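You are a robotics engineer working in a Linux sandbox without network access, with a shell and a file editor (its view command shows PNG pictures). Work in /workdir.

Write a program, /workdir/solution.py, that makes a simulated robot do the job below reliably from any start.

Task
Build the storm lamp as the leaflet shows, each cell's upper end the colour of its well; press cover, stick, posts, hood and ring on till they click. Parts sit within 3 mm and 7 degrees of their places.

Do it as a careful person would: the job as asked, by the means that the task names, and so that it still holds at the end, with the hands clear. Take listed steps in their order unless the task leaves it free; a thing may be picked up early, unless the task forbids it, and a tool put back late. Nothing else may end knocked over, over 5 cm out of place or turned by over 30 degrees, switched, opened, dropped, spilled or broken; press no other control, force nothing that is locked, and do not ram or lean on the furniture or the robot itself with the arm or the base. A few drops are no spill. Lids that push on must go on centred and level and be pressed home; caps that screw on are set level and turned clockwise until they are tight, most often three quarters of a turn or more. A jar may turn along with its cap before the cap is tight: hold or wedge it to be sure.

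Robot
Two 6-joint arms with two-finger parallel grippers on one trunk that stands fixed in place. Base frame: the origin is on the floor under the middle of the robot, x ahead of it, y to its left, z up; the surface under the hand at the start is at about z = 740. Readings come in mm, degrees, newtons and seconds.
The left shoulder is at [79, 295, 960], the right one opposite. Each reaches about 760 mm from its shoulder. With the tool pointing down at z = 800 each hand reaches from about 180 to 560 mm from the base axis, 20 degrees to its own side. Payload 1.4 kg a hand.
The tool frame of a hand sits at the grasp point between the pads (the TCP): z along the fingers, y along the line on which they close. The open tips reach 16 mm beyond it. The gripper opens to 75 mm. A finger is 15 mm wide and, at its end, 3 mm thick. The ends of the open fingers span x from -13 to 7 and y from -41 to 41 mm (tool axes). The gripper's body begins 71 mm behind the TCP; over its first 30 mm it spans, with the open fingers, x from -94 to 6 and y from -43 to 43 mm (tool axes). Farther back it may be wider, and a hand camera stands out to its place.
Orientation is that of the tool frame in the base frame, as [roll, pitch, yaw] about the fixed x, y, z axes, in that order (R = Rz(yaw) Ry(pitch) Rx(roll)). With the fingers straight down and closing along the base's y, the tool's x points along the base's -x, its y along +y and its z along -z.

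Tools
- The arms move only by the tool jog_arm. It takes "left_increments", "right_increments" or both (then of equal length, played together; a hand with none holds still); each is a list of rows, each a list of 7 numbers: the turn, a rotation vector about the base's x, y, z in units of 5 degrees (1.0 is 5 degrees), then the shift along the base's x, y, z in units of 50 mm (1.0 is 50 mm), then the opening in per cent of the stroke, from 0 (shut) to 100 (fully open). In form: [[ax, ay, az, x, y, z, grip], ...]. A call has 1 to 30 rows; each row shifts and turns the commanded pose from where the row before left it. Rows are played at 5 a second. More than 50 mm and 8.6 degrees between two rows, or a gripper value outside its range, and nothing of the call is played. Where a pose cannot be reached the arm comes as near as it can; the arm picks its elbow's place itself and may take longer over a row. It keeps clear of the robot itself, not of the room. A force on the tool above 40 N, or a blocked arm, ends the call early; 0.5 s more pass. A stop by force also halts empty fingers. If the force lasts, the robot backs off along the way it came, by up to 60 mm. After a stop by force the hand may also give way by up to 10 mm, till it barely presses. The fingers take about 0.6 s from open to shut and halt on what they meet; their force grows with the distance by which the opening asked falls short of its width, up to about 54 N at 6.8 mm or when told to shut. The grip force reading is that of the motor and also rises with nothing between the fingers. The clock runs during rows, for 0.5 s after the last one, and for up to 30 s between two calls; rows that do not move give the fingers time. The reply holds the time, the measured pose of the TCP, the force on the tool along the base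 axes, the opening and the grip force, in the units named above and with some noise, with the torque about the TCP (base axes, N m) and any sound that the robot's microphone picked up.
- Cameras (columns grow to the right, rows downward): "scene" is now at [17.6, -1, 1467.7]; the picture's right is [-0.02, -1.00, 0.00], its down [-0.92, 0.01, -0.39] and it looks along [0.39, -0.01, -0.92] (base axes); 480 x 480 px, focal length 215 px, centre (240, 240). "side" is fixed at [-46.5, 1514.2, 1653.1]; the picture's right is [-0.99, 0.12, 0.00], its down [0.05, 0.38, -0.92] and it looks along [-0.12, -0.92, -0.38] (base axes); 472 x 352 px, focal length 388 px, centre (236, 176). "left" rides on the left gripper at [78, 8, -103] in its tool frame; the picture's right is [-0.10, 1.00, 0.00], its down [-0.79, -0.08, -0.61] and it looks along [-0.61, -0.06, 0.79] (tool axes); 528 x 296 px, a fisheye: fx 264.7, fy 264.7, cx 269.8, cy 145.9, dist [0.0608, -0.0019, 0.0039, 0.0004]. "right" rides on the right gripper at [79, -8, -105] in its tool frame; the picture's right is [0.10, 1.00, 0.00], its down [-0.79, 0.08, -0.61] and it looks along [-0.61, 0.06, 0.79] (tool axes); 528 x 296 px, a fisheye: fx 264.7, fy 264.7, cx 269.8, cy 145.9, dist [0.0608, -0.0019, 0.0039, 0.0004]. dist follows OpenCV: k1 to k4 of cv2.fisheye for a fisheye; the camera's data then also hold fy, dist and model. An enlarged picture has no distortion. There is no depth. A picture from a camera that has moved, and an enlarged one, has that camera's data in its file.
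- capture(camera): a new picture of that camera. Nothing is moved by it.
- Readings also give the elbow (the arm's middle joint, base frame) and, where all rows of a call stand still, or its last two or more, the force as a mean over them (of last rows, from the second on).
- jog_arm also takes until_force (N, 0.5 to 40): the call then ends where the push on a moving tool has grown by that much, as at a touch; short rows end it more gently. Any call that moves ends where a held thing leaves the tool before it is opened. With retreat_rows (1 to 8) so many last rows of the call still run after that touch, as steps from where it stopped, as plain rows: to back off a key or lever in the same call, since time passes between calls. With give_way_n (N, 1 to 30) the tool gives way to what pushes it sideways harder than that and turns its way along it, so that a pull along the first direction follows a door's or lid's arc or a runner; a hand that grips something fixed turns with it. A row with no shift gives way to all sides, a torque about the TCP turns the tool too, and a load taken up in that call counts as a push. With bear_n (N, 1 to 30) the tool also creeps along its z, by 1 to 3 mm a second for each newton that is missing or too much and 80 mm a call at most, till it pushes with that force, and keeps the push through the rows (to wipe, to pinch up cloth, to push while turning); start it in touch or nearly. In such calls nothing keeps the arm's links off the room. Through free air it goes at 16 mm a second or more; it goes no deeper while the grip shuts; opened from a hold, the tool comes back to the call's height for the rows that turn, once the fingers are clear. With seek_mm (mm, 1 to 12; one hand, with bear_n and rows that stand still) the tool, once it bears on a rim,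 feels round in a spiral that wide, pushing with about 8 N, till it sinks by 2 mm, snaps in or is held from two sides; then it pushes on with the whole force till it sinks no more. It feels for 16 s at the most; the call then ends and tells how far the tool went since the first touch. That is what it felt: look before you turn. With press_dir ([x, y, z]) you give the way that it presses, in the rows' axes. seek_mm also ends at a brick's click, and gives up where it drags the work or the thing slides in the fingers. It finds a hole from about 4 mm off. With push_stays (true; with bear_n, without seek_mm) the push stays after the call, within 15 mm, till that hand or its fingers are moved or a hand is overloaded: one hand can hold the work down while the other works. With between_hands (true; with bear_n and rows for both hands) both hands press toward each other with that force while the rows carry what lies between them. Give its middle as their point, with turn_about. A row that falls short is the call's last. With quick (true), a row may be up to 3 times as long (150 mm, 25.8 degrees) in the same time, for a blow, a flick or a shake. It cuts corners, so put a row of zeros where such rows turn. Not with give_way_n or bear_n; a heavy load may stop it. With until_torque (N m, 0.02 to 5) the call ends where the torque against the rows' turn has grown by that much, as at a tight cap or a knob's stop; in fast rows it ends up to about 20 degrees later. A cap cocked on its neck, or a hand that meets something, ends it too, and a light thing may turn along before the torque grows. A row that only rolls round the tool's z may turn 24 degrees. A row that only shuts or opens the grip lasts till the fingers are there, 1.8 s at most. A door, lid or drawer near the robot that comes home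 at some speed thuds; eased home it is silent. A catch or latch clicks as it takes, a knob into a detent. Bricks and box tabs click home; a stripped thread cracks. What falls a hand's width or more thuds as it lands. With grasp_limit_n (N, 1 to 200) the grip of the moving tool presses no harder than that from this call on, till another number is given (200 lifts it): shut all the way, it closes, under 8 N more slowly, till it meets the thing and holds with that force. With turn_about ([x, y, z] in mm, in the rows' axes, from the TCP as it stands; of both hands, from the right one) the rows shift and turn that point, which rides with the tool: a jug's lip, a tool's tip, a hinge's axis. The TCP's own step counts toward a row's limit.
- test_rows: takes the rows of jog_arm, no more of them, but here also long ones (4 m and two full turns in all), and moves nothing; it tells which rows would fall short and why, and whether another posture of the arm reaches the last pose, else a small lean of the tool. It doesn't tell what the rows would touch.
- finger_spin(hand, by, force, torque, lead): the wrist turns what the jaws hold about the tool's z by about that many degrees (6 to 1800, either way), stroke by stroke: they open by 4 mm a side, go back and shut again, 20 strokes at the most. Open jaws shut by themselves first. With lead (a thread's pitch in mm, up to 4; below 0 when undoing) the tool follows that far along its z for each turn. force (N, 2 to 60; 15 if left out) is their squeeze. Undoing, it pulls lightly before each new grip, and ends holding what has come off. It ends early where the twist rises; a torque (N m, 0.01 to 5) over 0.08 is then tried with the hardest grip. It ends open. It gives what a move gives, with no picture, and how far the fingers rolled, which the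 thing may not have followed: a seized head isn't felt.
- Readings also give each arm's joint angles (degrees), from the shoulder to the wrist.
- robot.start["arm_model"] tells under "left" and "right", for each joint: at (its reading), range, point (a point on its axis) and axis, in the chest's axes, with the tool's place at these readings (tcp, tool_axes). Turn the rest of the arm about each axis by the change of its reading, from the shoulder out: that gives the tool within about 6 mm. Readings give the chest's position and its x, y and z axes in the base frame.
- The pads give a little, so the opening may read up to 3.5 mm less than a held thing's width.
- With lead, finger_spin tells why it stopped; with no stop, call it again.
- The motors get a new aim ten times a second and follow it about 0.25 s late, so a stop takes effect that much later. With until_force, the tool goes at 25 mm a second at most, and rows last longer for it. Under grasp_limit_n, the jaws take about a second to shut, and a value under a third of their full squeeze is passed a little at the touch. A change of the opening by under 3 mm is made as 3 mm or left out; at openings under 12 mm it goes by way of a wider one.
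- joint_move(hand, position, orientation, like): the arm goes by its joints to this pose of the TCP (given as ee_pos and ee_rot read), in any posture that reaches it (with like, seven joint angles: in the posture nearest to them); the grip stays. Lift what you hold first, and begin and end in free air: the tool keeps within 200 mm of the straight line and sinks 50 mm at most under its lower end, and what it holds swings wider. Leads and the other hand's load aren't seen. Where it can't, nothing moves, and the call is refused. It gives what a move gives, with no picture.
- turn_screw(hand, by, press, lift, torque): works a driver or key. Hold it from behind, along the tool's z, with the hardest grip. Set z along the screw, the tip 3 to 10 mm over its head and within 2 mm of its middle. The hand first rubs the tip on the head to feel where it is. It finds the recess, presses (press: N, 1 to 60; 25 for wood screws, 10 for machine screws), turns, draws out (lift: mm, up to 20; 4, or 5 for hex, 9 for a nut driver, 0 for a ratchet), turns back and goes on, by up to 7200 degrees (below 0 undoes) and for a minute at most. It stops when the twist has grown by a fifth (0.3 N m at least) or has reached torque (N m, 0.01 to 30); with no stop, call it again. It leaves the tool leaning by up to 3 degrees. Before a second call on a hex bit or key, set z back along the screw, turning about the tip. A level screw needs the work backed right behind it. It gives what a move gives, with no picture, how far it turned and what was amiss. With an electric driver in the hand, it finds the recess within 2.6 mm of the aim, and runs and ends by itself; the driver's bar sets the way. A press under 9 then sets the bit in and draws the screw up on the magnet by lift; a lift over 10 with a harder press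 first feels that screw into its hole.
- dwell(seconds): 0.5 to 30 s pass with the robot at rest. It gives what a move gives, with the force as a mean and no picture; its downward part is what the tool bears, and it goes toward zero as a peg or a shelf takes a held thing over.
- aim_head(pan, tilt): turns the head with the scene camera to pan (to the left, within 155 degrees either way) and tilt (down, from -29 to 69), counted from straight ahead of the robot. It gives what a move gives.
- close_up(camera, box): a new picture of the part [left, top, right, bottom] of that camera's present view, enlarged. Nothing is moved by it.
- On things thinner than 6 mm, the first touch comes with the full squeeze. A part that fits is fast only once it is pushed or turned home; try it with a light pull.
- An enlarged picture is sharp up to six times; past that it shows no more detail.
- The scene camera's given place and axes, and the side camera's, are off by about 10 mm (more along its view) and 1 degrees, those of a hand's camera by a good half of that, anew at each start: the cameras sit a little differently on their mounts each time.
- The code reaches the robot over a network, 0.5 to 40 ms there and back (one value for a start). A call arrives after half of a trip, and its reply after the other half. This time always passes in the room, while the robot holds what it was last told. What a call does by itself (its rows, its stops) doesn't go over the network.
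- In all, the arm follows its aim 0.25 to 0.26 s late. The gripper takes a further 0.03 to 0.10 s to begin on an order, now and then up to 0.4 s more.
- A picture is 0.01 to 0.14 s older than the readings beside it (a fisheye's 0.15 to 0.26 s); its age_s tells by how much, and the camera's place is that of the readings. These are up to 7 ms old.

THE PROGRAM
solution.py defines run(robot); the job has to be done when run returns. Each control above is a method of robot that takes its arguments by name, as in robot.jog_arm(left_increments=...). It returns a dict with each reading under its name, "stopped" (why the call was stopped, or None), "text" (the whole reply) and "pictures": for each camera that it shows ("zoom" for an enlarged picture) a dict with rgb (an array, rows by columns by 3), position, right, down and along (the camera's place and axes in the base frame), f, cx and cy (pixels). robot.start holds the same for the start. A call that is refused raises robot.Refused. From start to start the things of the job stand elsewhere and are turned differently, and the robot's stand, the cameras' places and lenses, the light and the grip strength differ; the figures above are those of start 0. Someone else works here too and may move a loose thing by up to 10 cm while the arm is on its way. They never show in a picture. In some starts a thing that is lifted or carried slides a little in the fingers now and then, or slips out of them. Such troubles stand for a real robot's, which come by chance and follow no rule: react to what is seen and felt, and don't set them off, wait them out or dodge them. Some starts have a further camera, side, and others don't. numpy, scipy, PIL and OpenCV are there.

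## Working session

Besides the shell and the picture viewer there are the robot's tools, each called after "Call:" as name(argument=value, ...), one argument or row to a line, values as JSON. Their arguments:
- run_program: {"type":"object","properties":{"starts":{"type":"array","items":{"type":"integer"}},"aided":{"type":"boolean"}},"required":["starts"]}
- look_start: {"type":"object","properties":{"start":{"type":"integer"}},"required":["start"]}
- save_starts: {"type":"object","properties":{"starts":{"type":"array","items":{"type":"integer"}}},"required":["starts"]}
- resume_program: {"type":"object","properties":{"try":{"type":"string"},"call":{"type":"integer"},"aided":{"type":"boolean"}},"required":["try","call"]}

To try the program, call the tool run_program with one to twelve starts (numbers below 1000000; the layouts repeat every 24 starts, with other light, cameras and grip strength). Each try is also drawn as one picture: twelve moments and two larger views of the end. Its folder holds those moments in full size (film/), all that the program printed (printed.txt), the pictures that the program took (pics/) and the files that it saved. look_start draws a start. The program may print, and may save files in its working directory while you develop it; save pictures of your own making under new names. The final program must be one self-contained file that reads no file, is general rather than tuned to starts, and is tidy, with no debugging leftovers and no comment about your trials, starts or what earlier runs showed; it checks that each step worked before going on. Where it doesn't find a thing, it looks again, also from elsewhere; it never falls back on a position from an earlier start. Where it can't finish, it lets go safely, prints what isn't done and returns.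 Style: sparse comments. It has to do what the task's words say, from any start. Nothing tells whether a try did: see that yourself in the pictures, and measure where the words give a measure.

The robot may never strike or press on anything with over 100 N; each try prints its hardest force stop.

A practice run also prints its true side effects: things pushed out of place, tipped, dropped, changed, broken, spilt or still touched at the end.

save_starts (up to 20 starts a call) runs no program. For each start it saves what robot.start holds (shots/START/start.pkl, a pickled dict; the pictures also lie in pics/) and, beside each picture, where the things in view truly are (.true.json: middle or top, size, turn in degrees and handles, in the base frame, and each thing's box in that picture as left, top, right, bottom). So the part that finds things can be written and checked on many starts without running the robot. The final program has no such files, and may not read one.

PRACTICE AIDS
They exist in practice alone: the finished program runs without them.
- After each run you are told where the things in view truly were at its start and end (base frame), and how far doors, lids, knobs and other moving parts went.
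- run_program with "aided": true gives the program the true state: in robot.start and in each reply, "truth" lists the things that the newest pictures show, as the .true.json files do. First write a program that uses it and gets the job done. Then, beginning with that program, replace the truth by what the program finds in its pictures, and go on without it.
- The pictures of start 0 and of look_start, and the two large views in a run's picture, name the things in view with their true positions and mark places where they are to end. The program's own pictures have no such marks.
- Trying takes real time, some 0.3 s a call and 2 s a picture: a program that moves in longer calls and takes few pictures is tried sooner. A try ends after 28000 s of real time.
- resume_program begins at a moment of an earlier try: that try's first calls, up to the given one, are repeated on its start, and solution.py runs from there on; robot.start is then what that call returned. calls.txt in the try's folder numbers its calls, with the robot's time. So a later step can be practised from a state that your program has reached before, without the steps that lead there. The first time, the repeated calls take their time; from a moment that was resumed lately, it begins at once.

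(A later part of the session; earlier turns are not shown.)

```bash
cd /workdir; ls; wc -l src/*; cat solution.py; cat mk.py
```

```text
__pycache__
cal.pkl
cal1.py
cal2.py
d1.py
d2.py
d3.py
d4.py
d5.py
dev0.py
dev1.py
dev2.py
dev_solution.py
devlib.py
e1.py
e2.py
ed.py
f1.py
f2.py
f3.py
fit0.py
g1.py
g2.py
g3.py
g4.py
g5.py
g6.py
g7.py
g8.py
g9.py
geo.py
id1.py
id2.py
kin.py
lay.py
lg.py
lib.py
log.txt
mk.py
mock.py
mont.py
pics
plot.py
q1.py
q2.py
q3.py
r1.py
runs
shots
solution.py
src
st.py
start0
survey.pkl
t1.py
t2.py
t3.py
t4.py
t5.py
t6.py
t7.py
t8.py
t9.py
   104 src/a_math.py
   127 src/b_shape.py
   127 src/c_parts.py
   206 src/d_vision.py
    82 src/e_world.py
   248 src/f_arm.py
   203 src/g_room.py
   142 src/h_eyes.py
   235 src/i_find.py
   313 src/j_job.py
   323 src/k_lamp.py
  2110 total
import sys; sys.path.insert(0,'/workdir')
from devlib import *
def run(robot):
    h=int(abs(robot.start['left_ee_pos'][0]*10+robot.start['right_ee_pos'][1]*10))
    record(); inject([['cover','post','ring'],['reflector','hood','red cell'],['stick','globe','hood']][h%3],h); print('set',h%3)
    go(robot)
# builds the self-contained program
import glob,re,ast,sys
s=''.join(open(f).read() for f in sorted(glob.glob('/workdir/src/*.py')))
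s=re.sub(r'    def (note|say)\(self, \*\w+\):\n        pass\n\n','',s)
s=re.sub(r'(?m)^ *self\.(say|note|mark)\(.*\n','',s)
s=s.replace('text = arm.drive([here]','arm.drive([here]')
ast.parse(s); assert not re.search(r'self\.(say|note|mark)\(',s)
open(sys.argv[1] if len(sys.argv)>1 else '/workdir/solution.py','w').write(s); print(s.count('\n'),'lines')
```

```bash
cd /workdir; cat src/a_math.py src/b_shape.py src/c_parts.py
```

```text
import contextlib
import functools
import itertools

import cv2
import numpy as np
from scipy.spatial import ConvexHull
from scipy.spatial.transform import Rotation

TABLE = 740.0
UP = np.array([0.0, 0.0, 1.0])


class Trouble(Exception):
    """A step did not work."""


class Astray(Trouble):
    """A part is not where it should be."""

    def __init__(self, part):
        super().__init__("the %s is not where it should be" % part.kind)
        self.part = part


# ---------------------------------------------------------------- poses

def turn(vector):
    return cv2.Rodrigues(np.radians(np.asarray(vector, float)))[0]


def turn_of(R):
    return np.degrees(Rotation.from_matrix(R[:3, :3]).as_rotvec())


def pose(R=None, p=None):
    T = np.eye(4)
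    if R is not None:
        T[:3, :3] = R
    if p is not None:
        T[:3, 3] = p
    return T


def at(x=0, y=0, z=0, yaw=0):
    return pose(turn([0, 0, yaw]), [x, y, z])


def inv(T):
    return pose(T[:3, :3].T, -T[:3, :3].T @ T[:3, 3])


def apply(T, points):
    return np.asarray(points, float) @ T[:3, :3].T + T[:3, 3]


def nudge(T, d):
    return T @ pose(turn(d[3:]), d[:3])


def gap(A, B):
    """The nudge that takes pose A to pose B."""
    D = inv(A) @ B
    return np.r_[D[:3, 3], turn_of(D)]


def norm(v):
    return float(np.linalg.norm(v))


def unit(v):
    return v / (np.linalg.norm(v, axis=-1, keepdims=True) + 1e-12)


def wrap(angle, period=360):
    return (angle + period / 2) % period - period / 2


def yaw_of(T):
    return np.degrees(np.arctan2(T[1, 0], T[0, 0]))


def tilt_of(T):
    return np.degrees(np.arccos(np.clip(T[2, 2], -1, 1)))


def lies(T):
    return tilt_of(T) > 45


def swing(a, b):
    """The shortest rotation that takes direction a to direction b."""
    a, b = unit(np.asarray(a, float)), unit(np.asarray(b, float))
    axis = np.cross(a, b)
    return turn(unit(axis) * np.degrees(np.arctan2(norm(axis), a @ b)))


def hand_axes(yaw, lean=0):
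    """Fingers down, camera looking along yaw, the tips leaning that way by lean."""
    return turn([0, 0, yaw]) @ turn([0, -lean, 0]) @ np.diag([-1.0, 1.0, -1.0])


def step(x):
    return 0.5 + 0.5 * np.tanh(x)


# ---------------------------------------------------------------- shapes

STUFF = {"-": 0, "Y": 1, "K": 2, "R": 3, "B": 4, "W": 5}


class Shape:
    """Turned solids (x, y, outline), convex blocks (colour, corners) and a hoop.

    An outline runs r, z, colour, r, z, ...: Yellow, blacK, Red, Blue, White or
    any (-), with a dot after the colour where the next corner shows no edge.
    A plain shape shows only its silhouette.
    """

    def __init__(self, turned=(), blocks=(), hoop=None, plain=False):
        self.hoop, self.plain = hoop, plain
        cones, stuff, self.rims, self.lines, self.blocks = [], [], [], [], []
        for x, y, outline in turned:
            r, z, colours = outline[0::3], outline[1::3], outline[2::3]
            first, last = len(cones), len(cones) + len(colours) - 1
            for i, colour in enumerate(colours):
                cones.append((x, y, r[i], z[i], r[i + 1], z[i + 1]))
                stuff.append(STUFF[colour[0]])
            for i in range(len(r)):
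                if r[i] > 0 and not (i and colours[i - 1].endswith(".")):
                    self.rims.append((x, y, r[i], z[i], max(first, first + i - 1), min(last, first + i)))
        self.cones = np.array(cones, float).reshape(-1, 6)
        reach = [(x + s * r, y + s * r, z) for x, y, *ends in cones
                 for r, z in (ends[:2], ends[2:]) for s in (-1, 1)]
        for colour, corners in blocks:
            corners = np.array(corners, float)
            planes = np.unique(ConvexHull(corners).equations.round(4), axis=0)
            touch = np.abs(corners @ planes[:, :3].T + planes[:, 3]) < 0.03
            for i, j in itertools.combinations(range(len(corners)), 2):
                faces = np.flatnonzero(touch[i] & touch[j]) + len(stuff)
                if len(faces) > 1:
                    self.lines.append((corners[i], corners[j], faces[0], faces[1]))
            self.blocks.append((planes, len(stuff)))
            stuff += [STUFF[colour]] * len(planes)
            reach += list(corners)
        if hoop:
            height, radius, _ = hoop
            a = np.arange(96) * np.pi / 48
            self.beads = np.c_[radius * np.cos(a), 0 * a, height + radius * np.sin(a)]
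            stuff.append(STUFF["K"])
            reach += list(self.beads)
        self.stuff = np.array(stuff + [0])
        low, high = np.min(reach, axis=0), np.max(reach, axis=0)
        self.middle, self.size = (low + high) / 2, norm(high - low) / 2
        self.radius = max(high[:2] - low[:2]) / 2

    def outline(self, eye, spacing):
        """Points on all edges and contours: place, tangent, the faces on both sides."""
        rows = []

        def add(points, tangents, a, b):
            rows.append(np.column_stack([points, np.broadcast_to(tangents, points.shape),
                                         np.full(len(points), a), np.full(len(points), b)]))

        def line(A, B, a, b):
            n = max(1, round(norm(B - A) / spacing))
            add(A + (np.arange(n)[:, None] + 0.5) / n * (B - A), unit(B - A), a, b)

        for x, y, r, z, a, b in self.rims:
            n = max(8, int(2 * np.pi * r / spacing))
            t = (np.arange(n) + 0.5) * 2 * np.pi / n
            add(np.c_[x + r * np.cos(t), y + r * np.sin(t), np.full(n, z)],
                np.c_[-np.sin(t), np.cos(t), 0 * t], a, b)
        for face, (x, y, r0, z0, r1, z1) in enumerate(self.cones):
            if z1 - z0 < 2.5:
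                continue
            k = (r0 + (r1 - r0) / (z1 - z0) * (eye[2] - z0)) / (np.hypot(eye[0] - x, eye[1] - y) + 1e-6)
            if abs(k) < 1:
                for t in np.arctan2(eye[1] - y, eye[0] - x) + np.array([1, -1]) * np.arccos(k):
                    c, s = np.cos(t), np.sin(t)
                    line(np.array([x + r0 * c, y + r0 * s, z0]), np.array([x + r1 * c, y + r1 * s, z1]), face, face)
        for A, B, a, b in self.lines:
            line(A, B, a, b)
        if self.hoop:
            height, radius, wire = self.hoop
            beads = self.beads[::max(1, round(spacing * 48 / np.pi / radius))]
            along = unit(np.cross(beads - height * UP, [0, 1, 0]))
            for s in (-wire, wire):
                add(beads + s * unit(np.cross(along, beads - eye)), along, len(self.stuff) - 2, len(self.stuff) - 2)
        rows = np.vstack(rows)
        return rows[:, :3], rows[:, 3:6], rows[:, 6:].astype(int)

    def cast(self, eye, rays):
        """Depth and face of the first hit of each ray."""
        depth, face = np.full(len(rays), np.inf), np.full(len(rays), -1)
        near = np.linalg.norm(np.cross(rays, self.middle - eye), axis=1) < self.size + 4
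        if not near.any():
            return depth, face
        rays = rays[near]
        hits = np.full((len(rays), len(self.stuff)), np.inf)
        dx, dy, dz = rays[:, :1], rays[:, 1:2], rays[:, 2:]
        x, y, r0, z0, r1, z1 = self.cones.T
        x, y, z = eye[0] - x, eye[1] - y, eye[2] - z0
        flat = z1 == z0
        height = np.where(flat, 1, z1 - z0)
        slope = (r1 - r0) / height
        with np.errstate(all="ignore"):
            t = -z / dz
            r = np.hypot(x + t * dx, y + t * dy)
            first = np.where(flat & (t > 0) & (r >= np.minimum(r0, r1)) & (r <= np.maximum(r0, r1)), t, np.inf)
            r = r0 + slope * z
            a, b = dx * dx + dy * dy - (slope * dz) ** 2, x * dx + y * dy - r * slope * dz
            root = np.sqrt(b * b - a * (x * x + y * y - r * r))
            for t in ((root - b) / a, (-root - b) / a):
                s = (z + t * dz) / height
                first = np.where(~flat & (t > 0) & (s >= 0) & (s <= 1) & (t < first), t, first)
            hits[:, :len(self.cones)] = first
            for planes, start in self.blocks:
                rate = rays @ planes[:, :3].T + 1e-12
                t = -(planes[:, :3] @ eye + planes[:, 3]) / rate
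                enter = np.where(rate < 0, t, -np.inf)
                t_in = enter.max(1)
                ok = np.flatnonzero((t_in < np.where(rate > 0, t, np.inf).min(1)) & (t_in > 0))
                hits[ok, start + enter.argmax(1)[ok]] = t_in[ok]
            if self.hoop:
                b = rays @ (self.beads - eye).T
                inside = b * b - ((self.beads - eye) ** 2).sum(1) + self.hoop[2] ** 2
                hits[:, -2] = np.where(inside > 0, b - np.sqrt(inside), np.inf).min(1)
        depth[near] = hits.min(1)
        face[near] = np.where(np.isfinite(depth[near]), hits.argmin(1), -1)
        return depth, face


# ---------------------------------------------------------------- the parts (mm, z from the foot)

POST_X, WELL_XY, HOOP = 39.5, 18.5, 42.5
WELLS = [(WELL_XY, WELL_XY), (-WELL_XY, WELL_XY), (-WELL_XY, -WELL_XY), (WELL_XY, -WELL_XY)]
# The board's holes: x, y, radius and the height of the floor.
HOLES = ([(x, y, 14, 5) for x in (-100, -35) for y in (-40, 40)]
         + [(35, -40, 5.5, 9), (35, 40, 5.5, 9), (100, -40, 5.5, 9), (100, 40, 8.5, 6)])


def box(xs, ys, zs):
    return list(itertools.product(xs, ys, zs))


KEY = "K", box((-7.5, 7.5), (-43, -47.5), (12, 30)) + box((-4, 4), (-43, -47.5), (34,))
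ARROW = "K", [(x, y, z) for x, y in ((0, -44), (6, -34), (-6, -34)) for z in (39, 40.1)]


def base_shape(colours):
    body = (0, 0, "Y", 46, 0, "Y", 46, 25.6, "Y", 42.8, 25.6, "Y", 42.8, 32.1, "Y", 41.4, 33.7, "Y", 0, 33.7)
    rims = [(x, y, (16, 33.75, colour, 13.6, 33.75, "-", 0, 33.75)) for (x, y), colour in zip(WELLS, colours)]
    return Shape([(0, 0, body)] + rims, [KEY])


def cell_shape(top):
    foot, low, high, dot = ("K", 9, 39, 3.6) if top == "R" else ("R", 11, 41, 6.1)
    return Shape([(0, 0, (0, 0, foot, 12, 0, foot, 13, 1, foot, 13, low, "B", 13, high, top,
                          13, 49, top, 12, 50, top, dot, 50, "W", 0, 50))])


def cover_shape():
    body = (0, 0, "Y", 46, 0, "Y", 46, 39, "Y", 45, 40, "Y", 32.6, 40, "Y", 32.6, 47, "Y", 30.8, 47, "Y", 29.6, 46,
            "Y", 29.6, 40, "Y", 11.9, 40, "K", 11.9, 60, "K", 6.6, 60, "K", 5.1, 58.5, "K.", 5.1, 45)
    socket = (6.4, 40, "K", 6.4, 50, "K", 4.5, 50, "K", 3.4, 48.8, "K.", 3.4, 40)
    return Shape([(0, 0, body), (POST_X, 0, socket), (-POST_X, 0, socket)], [ARROW])


def stick_shape():
    bands = [v for i in range(4) for v in ("-", 8, 30 + 9 * i, "Y", 8, 34.2 + 9 * i)]
    return Shape([(0, 0, (0, 0, "-", 4, 0, "-", 5, 1, "-", 5, 12, "-", 8, 12, *bands, "-", 8, 68, "W", 6, 70, "W", 0, 70))])


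def hood_shape():
    body = (0, 0, "Y", 48, 0, "Y", 48, 5, "Y", 47, 6, "Y", 31, 6, "Y", 19, 16.2, "Y", 19, 32, "Y",
            6.6, 32, "Y", 5.1, 30.5, "-.", 5.1, 20)
    eye = (7.45, 6.05, "K", 3.4, 6.05, "-", 0, 6.05)
    return Shape([(0, 0, body), (POST_X, 0, eye), (-POST_X, 0, eye)])


def board_shape():
    holes = [(x, y, (r, 18.05, "-", 0, 18.05)) for x, y, r, _ in HOLES]
    return Shape(holes, [("Y", box((-130, 130), (-70, 70), (0, 18)))])


@functools.lru_cache
def hand_shape(width, whole):
    """The fingers in the tool's frame; whole, also the rest of the gripper."""
    cuts = ((14, 7, -4.7, 3), (-5, 4.5, -24.4, 7.3), (-42, 6, -55.4, 20.5), (-58, 6, -90, 25))[:4 if whole else 3]
    half = width / 2 - 0.4
    blocks = [("K", [corner for z, near, far, thick in pair
                     for corner in box((near, far), (s * (half + (16 - z) / 20), s * (half + thick)), (z,))])
              for s in (1, -1) for pair in zip(cuts, cuts[1:])]
    if whole:
        return Shape([(-44, 0, (0, -200, "K", 30, -200, "K", 30, -101))],
                     blocks + [("K", box((-94, 6), (-45, 45), (-101, -66)))])
    shape = Shape([], blocks, plain=True)
    shape.lines = [line for line in shape.lines if line[0][2] != line[1][2] or line[0][2] > 0]
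    return shape


SHAPES = {
    "robot": Shape([], [("-", box((-250, 153), (-400, 400), (830, 895)))]),
    "board": board_shape(),
    "base": base_shape("RKRK"),
    "cover": cover_shape(),
    "hood": hood_shape(),
    "stick": stick_shape(),
    "red cell": cell_shape("R"),
    "black cell": cell_shape("K"),
    "reflector": Shape([(0, 0, (0, 0, "-", 24.5, 0, "-", 25.4, 3, "-", 15.9, 14, "-", 15.9, 26, "-",
                                12.5, 26, "-.", 12.5, 0))]),
    "globe": Shape([(0, 0, (26.5, 1, "-", 28.9, 1, "-", 28.9, 88.6, "W", 26.5, 88.6, "-.", 26.5, 1))]),
    "post": Shape([(0, 0, (0, 0, "-", 3.3, 0, "-", 3.3, 9, "-", 5, 9, "-", 5, 89, "-", 3.3, 89, "-",
                           3.3, 97, "-", 2.3, 98, "W", 0, 98))]),
    "ring": Shape([(0, 0, (0, 0, "K", 4, 0, "K", 5, 1, "K", 5, 11.8, "K", 10, 11.8, "K", 10, 24.1, "K", 0, 24.1))],
                  hoop=(HOOP, 18.85, 2.9)),
}

CELLS = ("red cell", "black cell")
COUNTS = {"board": 1, "base": 1, "cover": 1, "hood": 1, "globe": 1, "reflector": 1, "ring": 1, "red cell": 2, "black cell": 2}
MARKS = {"base": (Shape([], [KEY]), 90), "cover": (Shape([], [ARROW]), 180)}

# Parts on their side: the tilt, the height of the middle, the width at the grip and its place along the part.
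SIDES = {"red cell": (90, 13, 26, 13), "black cell": (90, 13, 26, 13), "stick": (90, 8, 16, 26), "post": (90, 5, 10, 47),
         "globe": (90, 28.5, 57, 30), "ring": (100.6, 8.6, 20, 17.5)}
LYING = {kind: pose(turn([tilt, 0, 0]), height * UP) @ pose(p=-SHAPES[kind].middle) for kind, (tilt, height, *_) in SIDES.items()}

# Rough bulk for keeping clear: x, y, half length, half width, radius, from z, to z.
BULK = {
    "board": [(0, 0, 129, 69, 1, 0, 18)],
    "base": [(0, 0, 0, 0, 46, 0, 33.4)],
    "cover": [(0, 0, 0, 0, 46, 0, 40), (0, 0, 0, 0, 12, 40, 60), (0, 0, 0, 0, 32.6, 40, 42),
              (POST_X, 0, 0, 0, 6.5, 40, 50), (-POST_X, 0, 0, 0, 6.5, 40, 50)],
    "hood": [(0, 0, 0, 0, 48, 0, 6), (0, 0, 0, 0, 19, 6, 32)],
    "stick": [(0, 0, 0, 0, 8, 0, 70)],
    "red cell": [(0, 0, 0, 0, 13, 0, 50)],
    "black cell": [(0, 0, 0, 0, 13, 0, 50)],
    "reflector": [(0, 0, 0, 0, 25, 0, 8), (0, 0, 0, 0, 16, 8, 26)],
    "globe": [(0, 0, 0, 0, 28.5, 0, 89)],
    "post": [(0, 0, 0, 0, 5, 0, 98)],
    "ring": [(0, 0, 0, 0, 10, 0, 24), (0, 0, 19, 0, 3, 24, 64.5)],
}

# Width at the grip, height of the fingertips on the part, squeeze (N).
GRIPS = {"cover": (24, 44, 200), "hood": (38, 18, 200), "stick": (16, 50, 200),
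         "red cell": (26, 35, 200), "black cell": (26, 35, 200), "reflector": (31.5, 16, 20), "globe": (57, 72, 20),
         "post": (10, 80, 200), "ring": (44, 35, 200)}

# What takes each part and the height of its seat on that. Then heights over the seat: where
# the part enters, where it comes to rest unpressed, and from where it comes straight down.
SEATS = {"red cell": ("base", 6, 27.7, 0, 45), "black cell": ("base", 6, 27.7, 0, 45), "cover": ("base", 25.7, 8, 2.5, 46),
         "stick": ("cover", 49, 11, 7.5, 28), "reflector": ("cover", 40, 20, 0, 94), "globe": ("cover", 40.5, 6.5, 0, 95),
         "post": ("cover", 41, 9, 4, 28), "hood": ("cover", 130.3, 8.7, 4.5, 24), "ring": ("hood", 20, 12, 8, 28)}
CLICKS = ("cover", "stick", "post", "hood", "ring")
TOPPLES = ("stick", "post", "ring")
KEYED = ("base", "cover", "hood", "ring")
```

```bash
cd /workdir; cat src/d_vision.py src/e_world.py
```

```text
# ---------------------------------------------------------------- pictures

class Picture:
    """A picture with its lens. Poses here are in the camera's frame."""

    def __init__(self, data):
        self.rgb, self.f, self.dist = data["rgb"], data["f"], data.get("dist")
        self.centre = np.array([data["cx"], data["cy"]]) - 0.5
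        self.limit = np.array(self.rgb.shape[1::-1]) - 1
        axes = np.array([data["right"], data["down"], data["along"]]).T
        self.read = pose(Rotation.from_matrix(axes).as_matrix(), data["position"])
        smooth = cv2.GaussianBlur(self.rgb.astype(np.float32), (0, 0), 0.7)
        r, g, b = cv2.split(smooth)
        top = smooth.max(2)
        v = top + 15
        green = cv2.GaussianBlur((g - (r + b) / 2) / v, (0, 0), 0.7)
        self.tone = np.dstack([16 * np.sqrt(smooth + 8), 150 * green])
        red = step(((r - g) / v - 0.2) / 0.1) * step((0.16 - (g - b) / v) / 0.08)
        yellow = step((r - 0.92 * g) / v / 0.07) * step(((g - b) / v - 0.17) / 0.15)
        black = step((0.3 - (top - smooth.min(2)) / v) / 0.12) * step((140 - top) / 70) * step((0.06 - green) / 0.045)
        blue = step(((b - r) / v - 0.12) / 0.12)
        white = step((smooth.min(2) - 150) / 70)
        self.kinds = np.dstack([0 * r, yellow, black, red, blue, white])
        self.maps = {}

    def pixel(self, P):
        if self.dist is None:
            return self.centre + self.f * P[..., :2] / np.maximum(P[..., 2:], 1e-3)
        r = np.hypot(P[..., 0], P[..., 1]) + 1e-9
        t = np.arctan2(r, P[..., 2])
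        return self.centre + (self.f * t * np.polyval([*self.dist[::-1], 1], t * t) / r)[..., None] * P[..., :2]

    def ray(self, u):
        d = (np.asarray(u, float) - self.centre) / self.f
        if self.dist is None:
            return unit(np.concatenate([d, np.ones_like(d[..., :1])], -1))
        r = np.linalg.norm(d, axis=-1, keepdims=True) + 1e-9
        t = r
        for _ in range(6):
            t = r / np.polyval([*self.dist[::-1], 1], t * t)
        return np.concatenate([d / r * np.sin(t), np.cos(t)], -1)

    def shows(self, u, margin=2):
        return ((u >= margin) & (u <= self.limit - margin)).all(-1)

    def edge_map(self, direction, one, other):
        """At half size: how well each place suits an edge from one colour to another."""
        if not self.maps:
            half = cv2.resize(self.tone, None, fx=0.5, fy=0.5, interpolation=cv2.INTER_AREA)
            self.maps["slopes"] = cv2.Sobel(half, -1, 1, 0) / 8, cv2.Sobel(half, -1, 0, 1) / 8
            self.maps["kinds"] = self.kinds[::2, ::2]
        key = direction, one, other
        if key not in self.maps:
            c, s = np.float32(np.cos(direction * np.pi / 8)), np.float32(np.sin(direction * np.pi / 8))
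            if direction % 8 not in self.maps:
                gx, gy = self.maps["slopes"]
                g = np.linalg.norm(gx * c + gy * s, axis=2) - np.linalg.norm(gy * c - gx * s, axis=2)
                g = np.maximum(g - 0.3, 0)
                self.maps[direction % 8] = g / (g + 4)
            shift = round(1.6 * s), round(1.6 * c)
            sides = [np.roll(self.maps["kinds"][..., k], (sign * shift[0], sign * shift[1]), (0, 1))
                     for sign in (1, -1) for k in (one, other)]
            self.maps[key] = cv2.GaussianBlur(self.maps[direction % 8] * suits(*sides, one == other, one == 0), (0, 0), 0.9)
        return self.maps[key]


def suits(a_before, b_before, a_after, b_after, same, unknown):
    """How well the colours on both sides agree with an edge from a to b."""
    crease = np.where(unknown, 0.6, 0.2 + 0.45 * np.minimum(a_before, a_after))
    border = 0.1 + 0.9 * step(3 * (a_before - b_before - a_after + b_after) - 0.1)
    return np.where(same, crease, border).astype(np.float32)


class Edges:
    """The edges of a shape that a picture should show when the shape is at T."""

    def __init__(self, pic, shape, T, others=(), spacing=6):
        eye = inv(T)[:3, 3]
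        mm = norm(shape.middle - eye) / pic.f
        P, along, faces = shape.outline(eye, spacing * mm)
        u = pic.pixel(apply(T, P))
        ok = pic.shows(u) & (apply(T, P)[:, 2] > 20)
        self.share = ok.mean()
        P, along, faces, u = P[ok], along[ok], faces[ok], u[ok]
        side = unit(np.cross(P - eye, along)) * min(0.3, mm)
        rays = unit(np.vstack([P - side, P + side]) - eye)
        depth, face = shape.cast(eye, rays)
        stuff = shape.stuff[face]
        free = face[:len(P)] != face[len(P):]
        for other, S in others:
            D = inv(S) @ T
            d, f = other.cast(apply(D, eye), rays @ D[:3, :3].T)
            front = d < depth - 0.2
            depth[front], face[front], stuff[front] = d[front], -2, other.stuff[f[front]]
        depth, face, stuff = depth.reshape(2, -1), face.reshape(2, -1), stuff.reshape(2, -1)
        own = (face == faces[:, 0]) | (face == faces[:, 1])
        ok = own.any(0) & (face[0] != face[1]) & (own | (depth > np.linalg.norm(P - eye, axis=1) - 2)).all(0)
        if shape.plain:
            ok &= np.isinf(depth).any(0) | (face == -2).any(0)
        self.share *= ok.sum() / max(1, free.sum())
        self.T, self.P, self.u, self.stuff, self.mm = T, P[ok], u[ok], stuff[:, ok], mm
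        self.contour = (own[0].astype(int) - own[1])[ok]
        t = unit(pic.pixel(apply(T, self.P + 0.1 * along[ok])) - self.u)
        n = np.c_[-t[:, 1], t[:, 0]]
        self.n = n * np.sign(((pic.pixel(apply(T, self.P + side[ok])) - self.u) * n).sum(1))[:, None]
        self.pic = pic

    def rates(self):
        """Pixels across each edge for each of the six nudges."""
        moved = [self.pic.pixel(apply(nudge(self.T, 0.01 * e), self.P)) for e in np.eye(6)]
        return np.stack([((u - self.u) * self.n).sum(1) * 100 for u in moved], 1)

    def across(self, image, offsets, aside=0):
        q = self.u + aside * self.n[:, ::-1] * [1, -1]
        q = (q[:, None] + offsets[None, :, None] * self.n[:, None]).astype(np.float32)
        return cv2.remap(image, q[..., 0], q[..., 1], cv2.INTER_LINEAR, borderMode=cv2.BORDER_REPLICATE)

    def steps(self, reach, most):
        """The clearest steps of colour across each edge: offset in pixels and worth."""
        s = np.arange(-reach - 3, reach + 3.01, 0.5)
        tone = sum(self.across(self.pic.tone, s, aside) for aside in (-1.5, 0, 1.5)) / 3
        g = np.linalg.norm(tone[:, 2:] - tone[:, :-2], axis=2)
        before, mid, after = g[:, 4:-6], g[:, 5:-5], g[:, 6:-4]
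        offset = s[6:-6] + 0.25 * (before - after) / np.minimum(before + after - 2 * mid, -1e-6)
        kinds, rows = self.across(self.pic.kinds, s), np.arange(len(self.u))
        a, b = kinds[rows, :, self.stuff[0]], kinds[rows, :, self.stuff[1]]
        worth = suits(a[:, 1:-11], b[:, 1:-11], a[:, 11:-1], b[:, 11:-1],
                      (self.stuff[0] == self.stuff[1])[:, None], (self.stuff[0] == 0)[:, None])
        sharp = np.maximum(mid - np.minimum(g[:, :-10], g[:, 10:]) - 0.8, 0)
        worth = worth * ((mid > before) & (mid >= after)) * sharp / (sharp + 4)
        best = np.argsort(-worth, axis=1)[:, :most]
        worth = np.take_along_axis(worth, best, 1)
        return np.where(worth > 0, np.take_along_axis(offset, best, 1), 99), worth

    def slide(self, reach):
        """The score of the edges at each shift, in steps of two pixels."""
        n = int(reach / 2) + 1
        total = np.zeros((2 * n + 1, 2 * n + 1), np.float32)
        bins = np.round(np.arctan2(self.n[:, 1], self.n[:, 0]) * 8 / np.pi).astype(int) % 16
        for (x, y), direction, one, other in zip(np.round((self.u - 0.5) / 2).astype(int), bins, *self.stuff):
            x0, y0 = max(0, x - n), max(0, y - n)
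            part = self.pic.edge_map(direction, one, other)[y0:y + n + 1, x0:x + n + 1]
            total[y0 - y + n:, x0 - x + n:][:part.shape[0], :part.shape[1]] += part
        return total / max(len(self.u), 12)


class Sight:
    """A fitted pose, how well it agrees with the picture, and its information matrix."""

    def __init__(self, T, score=0.0, info=None, count=0):
        self.T, self.score, self.count, self.surprise = T, score, count, -1
        self.info = np.zeros((6, 6)) if info is None else info


def settle(edges, prior, spread, starts):
    """Robust linear fit of the edges from many starts; prior is (nudge, information)."""
    J = edges.rates()
    centre, stiff = prior
    offset, worth = edges.steps(int(np.clip(3 * spread + 2, 3, 30)), 6 if spread > 2 else 3)
    tries = np.random.default_rng(0).multivariate_normal(np.zeros(6), np.linalg.inv(stiff), starts)
    tries *= np.minimum(1, 1.5 * spread / (np.sqrt(((tries @ J.T) ** 2).mean(1)) + 1e-9))[:, None]
    tries[0] = 0
    JJ = (J[:, :, None] * J[:, None, :]).reshape(len(J), 36)
    for width in np.geomspace(max(0.9, spread / 2), 0.8, 9):
        pull = worth * np.exp(-0.5 * ((offset - (tries @ J.T)[..., None]) / width) ** 2)
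        pick = pull.argmax(2)
        aim, pull = offset[np.arange(len(J)), pick], pull.max(2)
        weight = pull / width ** 2 / 4
        tries = np.linalg.solve((weight @ JJ).reshape(-1, 6, 6) + stiff,
                                ((weight * aim) @ J + stiff @ centre)[..., None])[..., 0]
    merit = pull.sum(1) / 4 - 0.5 * (((tries - centre) @ stiff) * (tries - centre)).sum(1)
    best = merit.argmax()
    # Blur and glare widen or narrow a contour, so its width says little about depth.
    G = np.c_[J, edges.contour]
    info = G.T @ (pull[best][:, None] * G) / 2 + np.diag([0] * 6 + [8])
    info = info[:6, :6] - np.outer(info[6, :6], info[6, :6]) / info[6, 6]
    return Sight(nudge(edges.T, tries[best]), pull[best].sum() / max(len(J), 12), info, len(J))


def refine(pic, shape, T, sigma, others=(), spread=4.0, start=None):
    """Fit a shape that is expected at T and lies within a few pixels of start."""
    stiff = sigma if np.ndim(sigma) == 2 else np.diag(1 / np.square(np.asarray(sigma, float)))
    sight = Sight(T if start is None else start)
    for width, starts, spacing in ((spread, 40, 8), (min(spread, 2), 16, 6), (1, 1, 5)):
        edges = Edges(pic, shape, sight.T, others, spacing)
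        if len(edges.u) < 8:
            return Sight(T)
        sight = settle(edges, (gap(sight.T, T), stiff), width, starts)
    return sight


def search(pic, shape, guesses, reach, others=(), keep=1):
    """Slide each guessed pose over the picture by up to reach mm; the best few (score, pose)."""
    found = []
    for T in guesses:
        edges = Edges(pic, shape, T, others, 8)
        scores = edges.slide(reach / edges.mm)
        n, middle = len(scores) // 2, apply(T, shape.middle)
        for _ in range(keep):
            y, x = np.unravel_index(scores.argmax(), scores.shape)
            ray = pic.ray(pic.pixel(middle) + 2 * np.array([x - n, y - n]))
            found.append((float(scores[y, x]), pose(T[:3, :3], T[:3, 3] + ray * norm(middle) - middle)))
            cv2.circle(scores, (int(x), int(y)), 4, -1, -1)
    return sorted(found, key=lambda f: -f[0])[:keep]


# ---------------------------------------------------------------- what is where

def adjoint(T):
    R = T[:3, :3]
    return np.block([[R, np.cross(np.eye(3), T[:3, 3]) @ R * np.pi / 180], [np.zeros((3, 3)), R]])


def variance(sigma):
    return np.diag(np.square(np.asarray(sigma, float)))


class Body:
    """A frame whose pose in its parent (None: the room) is known only roughly."""

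    def __init__(self, world, kind, parent, T, sigma):
        self.world, self.kind, self.parent, self.T = world, kind, parent, T
        self.shape, self.rates, self.merit, self.sure = SHAPES.get(kind), np.eye(6), 0, False
        self.cols = world.add(self, sigma)

    def correct(self, d):
        self.T = nudge(self.T, d)

    def place(self, frame=None):
        T = self.T if self.parent is None else self.parent.place() @ self.T
        return T if frame is None else inv(frame.place()) @ T

    def jacobian(self, frame=None):
        J = np.zeros((6, len(self.world.P))) if self.parent is None else adjoint(inv(self.T)) @ self.parent.jacobian()
        J[:, self.cols] += self.rates
        return J if frame is None else J - adjoint(frame.place(self)) @ frame.jacobian()

    def doubt(self, frame=None):
        J = self.jacobian(frame)
        return J @ self.world.P @ J.T

    def level(self):
        """The room's axes in the middle of a part, in that part's frame."""
        return pose(self.place()[:3, :3].T, self.shape.middle)

    def loosen(self, sigma, about=np.eye(4)):
        A = adjoint(about)
        self.world.P[self.cols, self.cols] += A @ variance(sigma) @ A.T

    def put(self, parent, T, sigma, about=np.eye(4)):
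        self.parent, self.T = parent, T
        self.world.P[self.cols] = self.world.P[:, self.cols] = 0
        self.loosen(sigma, about)

    def attach(self, parent, change=np.eye(4)):
        J, P = adjoint(inv(change)) @ self.jacobian(parent), self.world.P
        self.T, self.parent = self.place(parent) @ change, parent
        P[self.cols] = J @ P
        P[:, self.cols] = P @ J.T

    def surprise(self, frame, T, info):
        d = gap(self.place(frame), T)
        return d @ np.linalg.solve(np.eye(6) + info @ self.doubt(frame), info @ d)

    def observe(self, frame, T, info):
        J, P = self.jacobian(frame), self.world.P
        gain = P @ J.T @ np.linalg.solve(np.eye(6) + info @ J @ P @ J.T, info)
        d = gain @ gap(self.place(frame), T)
        P -= gain @ J @ P
        P[:] = (P + P.T) / 2
        for body in self.world.bodies:
            body.correct(d[body.cols])


class World:
    """One Kalman filter over the parts' poses and the errors of arms and cameras."""

    def __init__(self):
        self.bodies, self.P = [], np.zeros((0, 0))

    def add(self, body, sigma):
        n = len(self.P)
        self.P = np.pad(self.P, (0, len(sigma)))
        self.P[n:, n:] = variance(sigma)
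        self.bodies.append(body)
        return slice(n, len(self.P))
```

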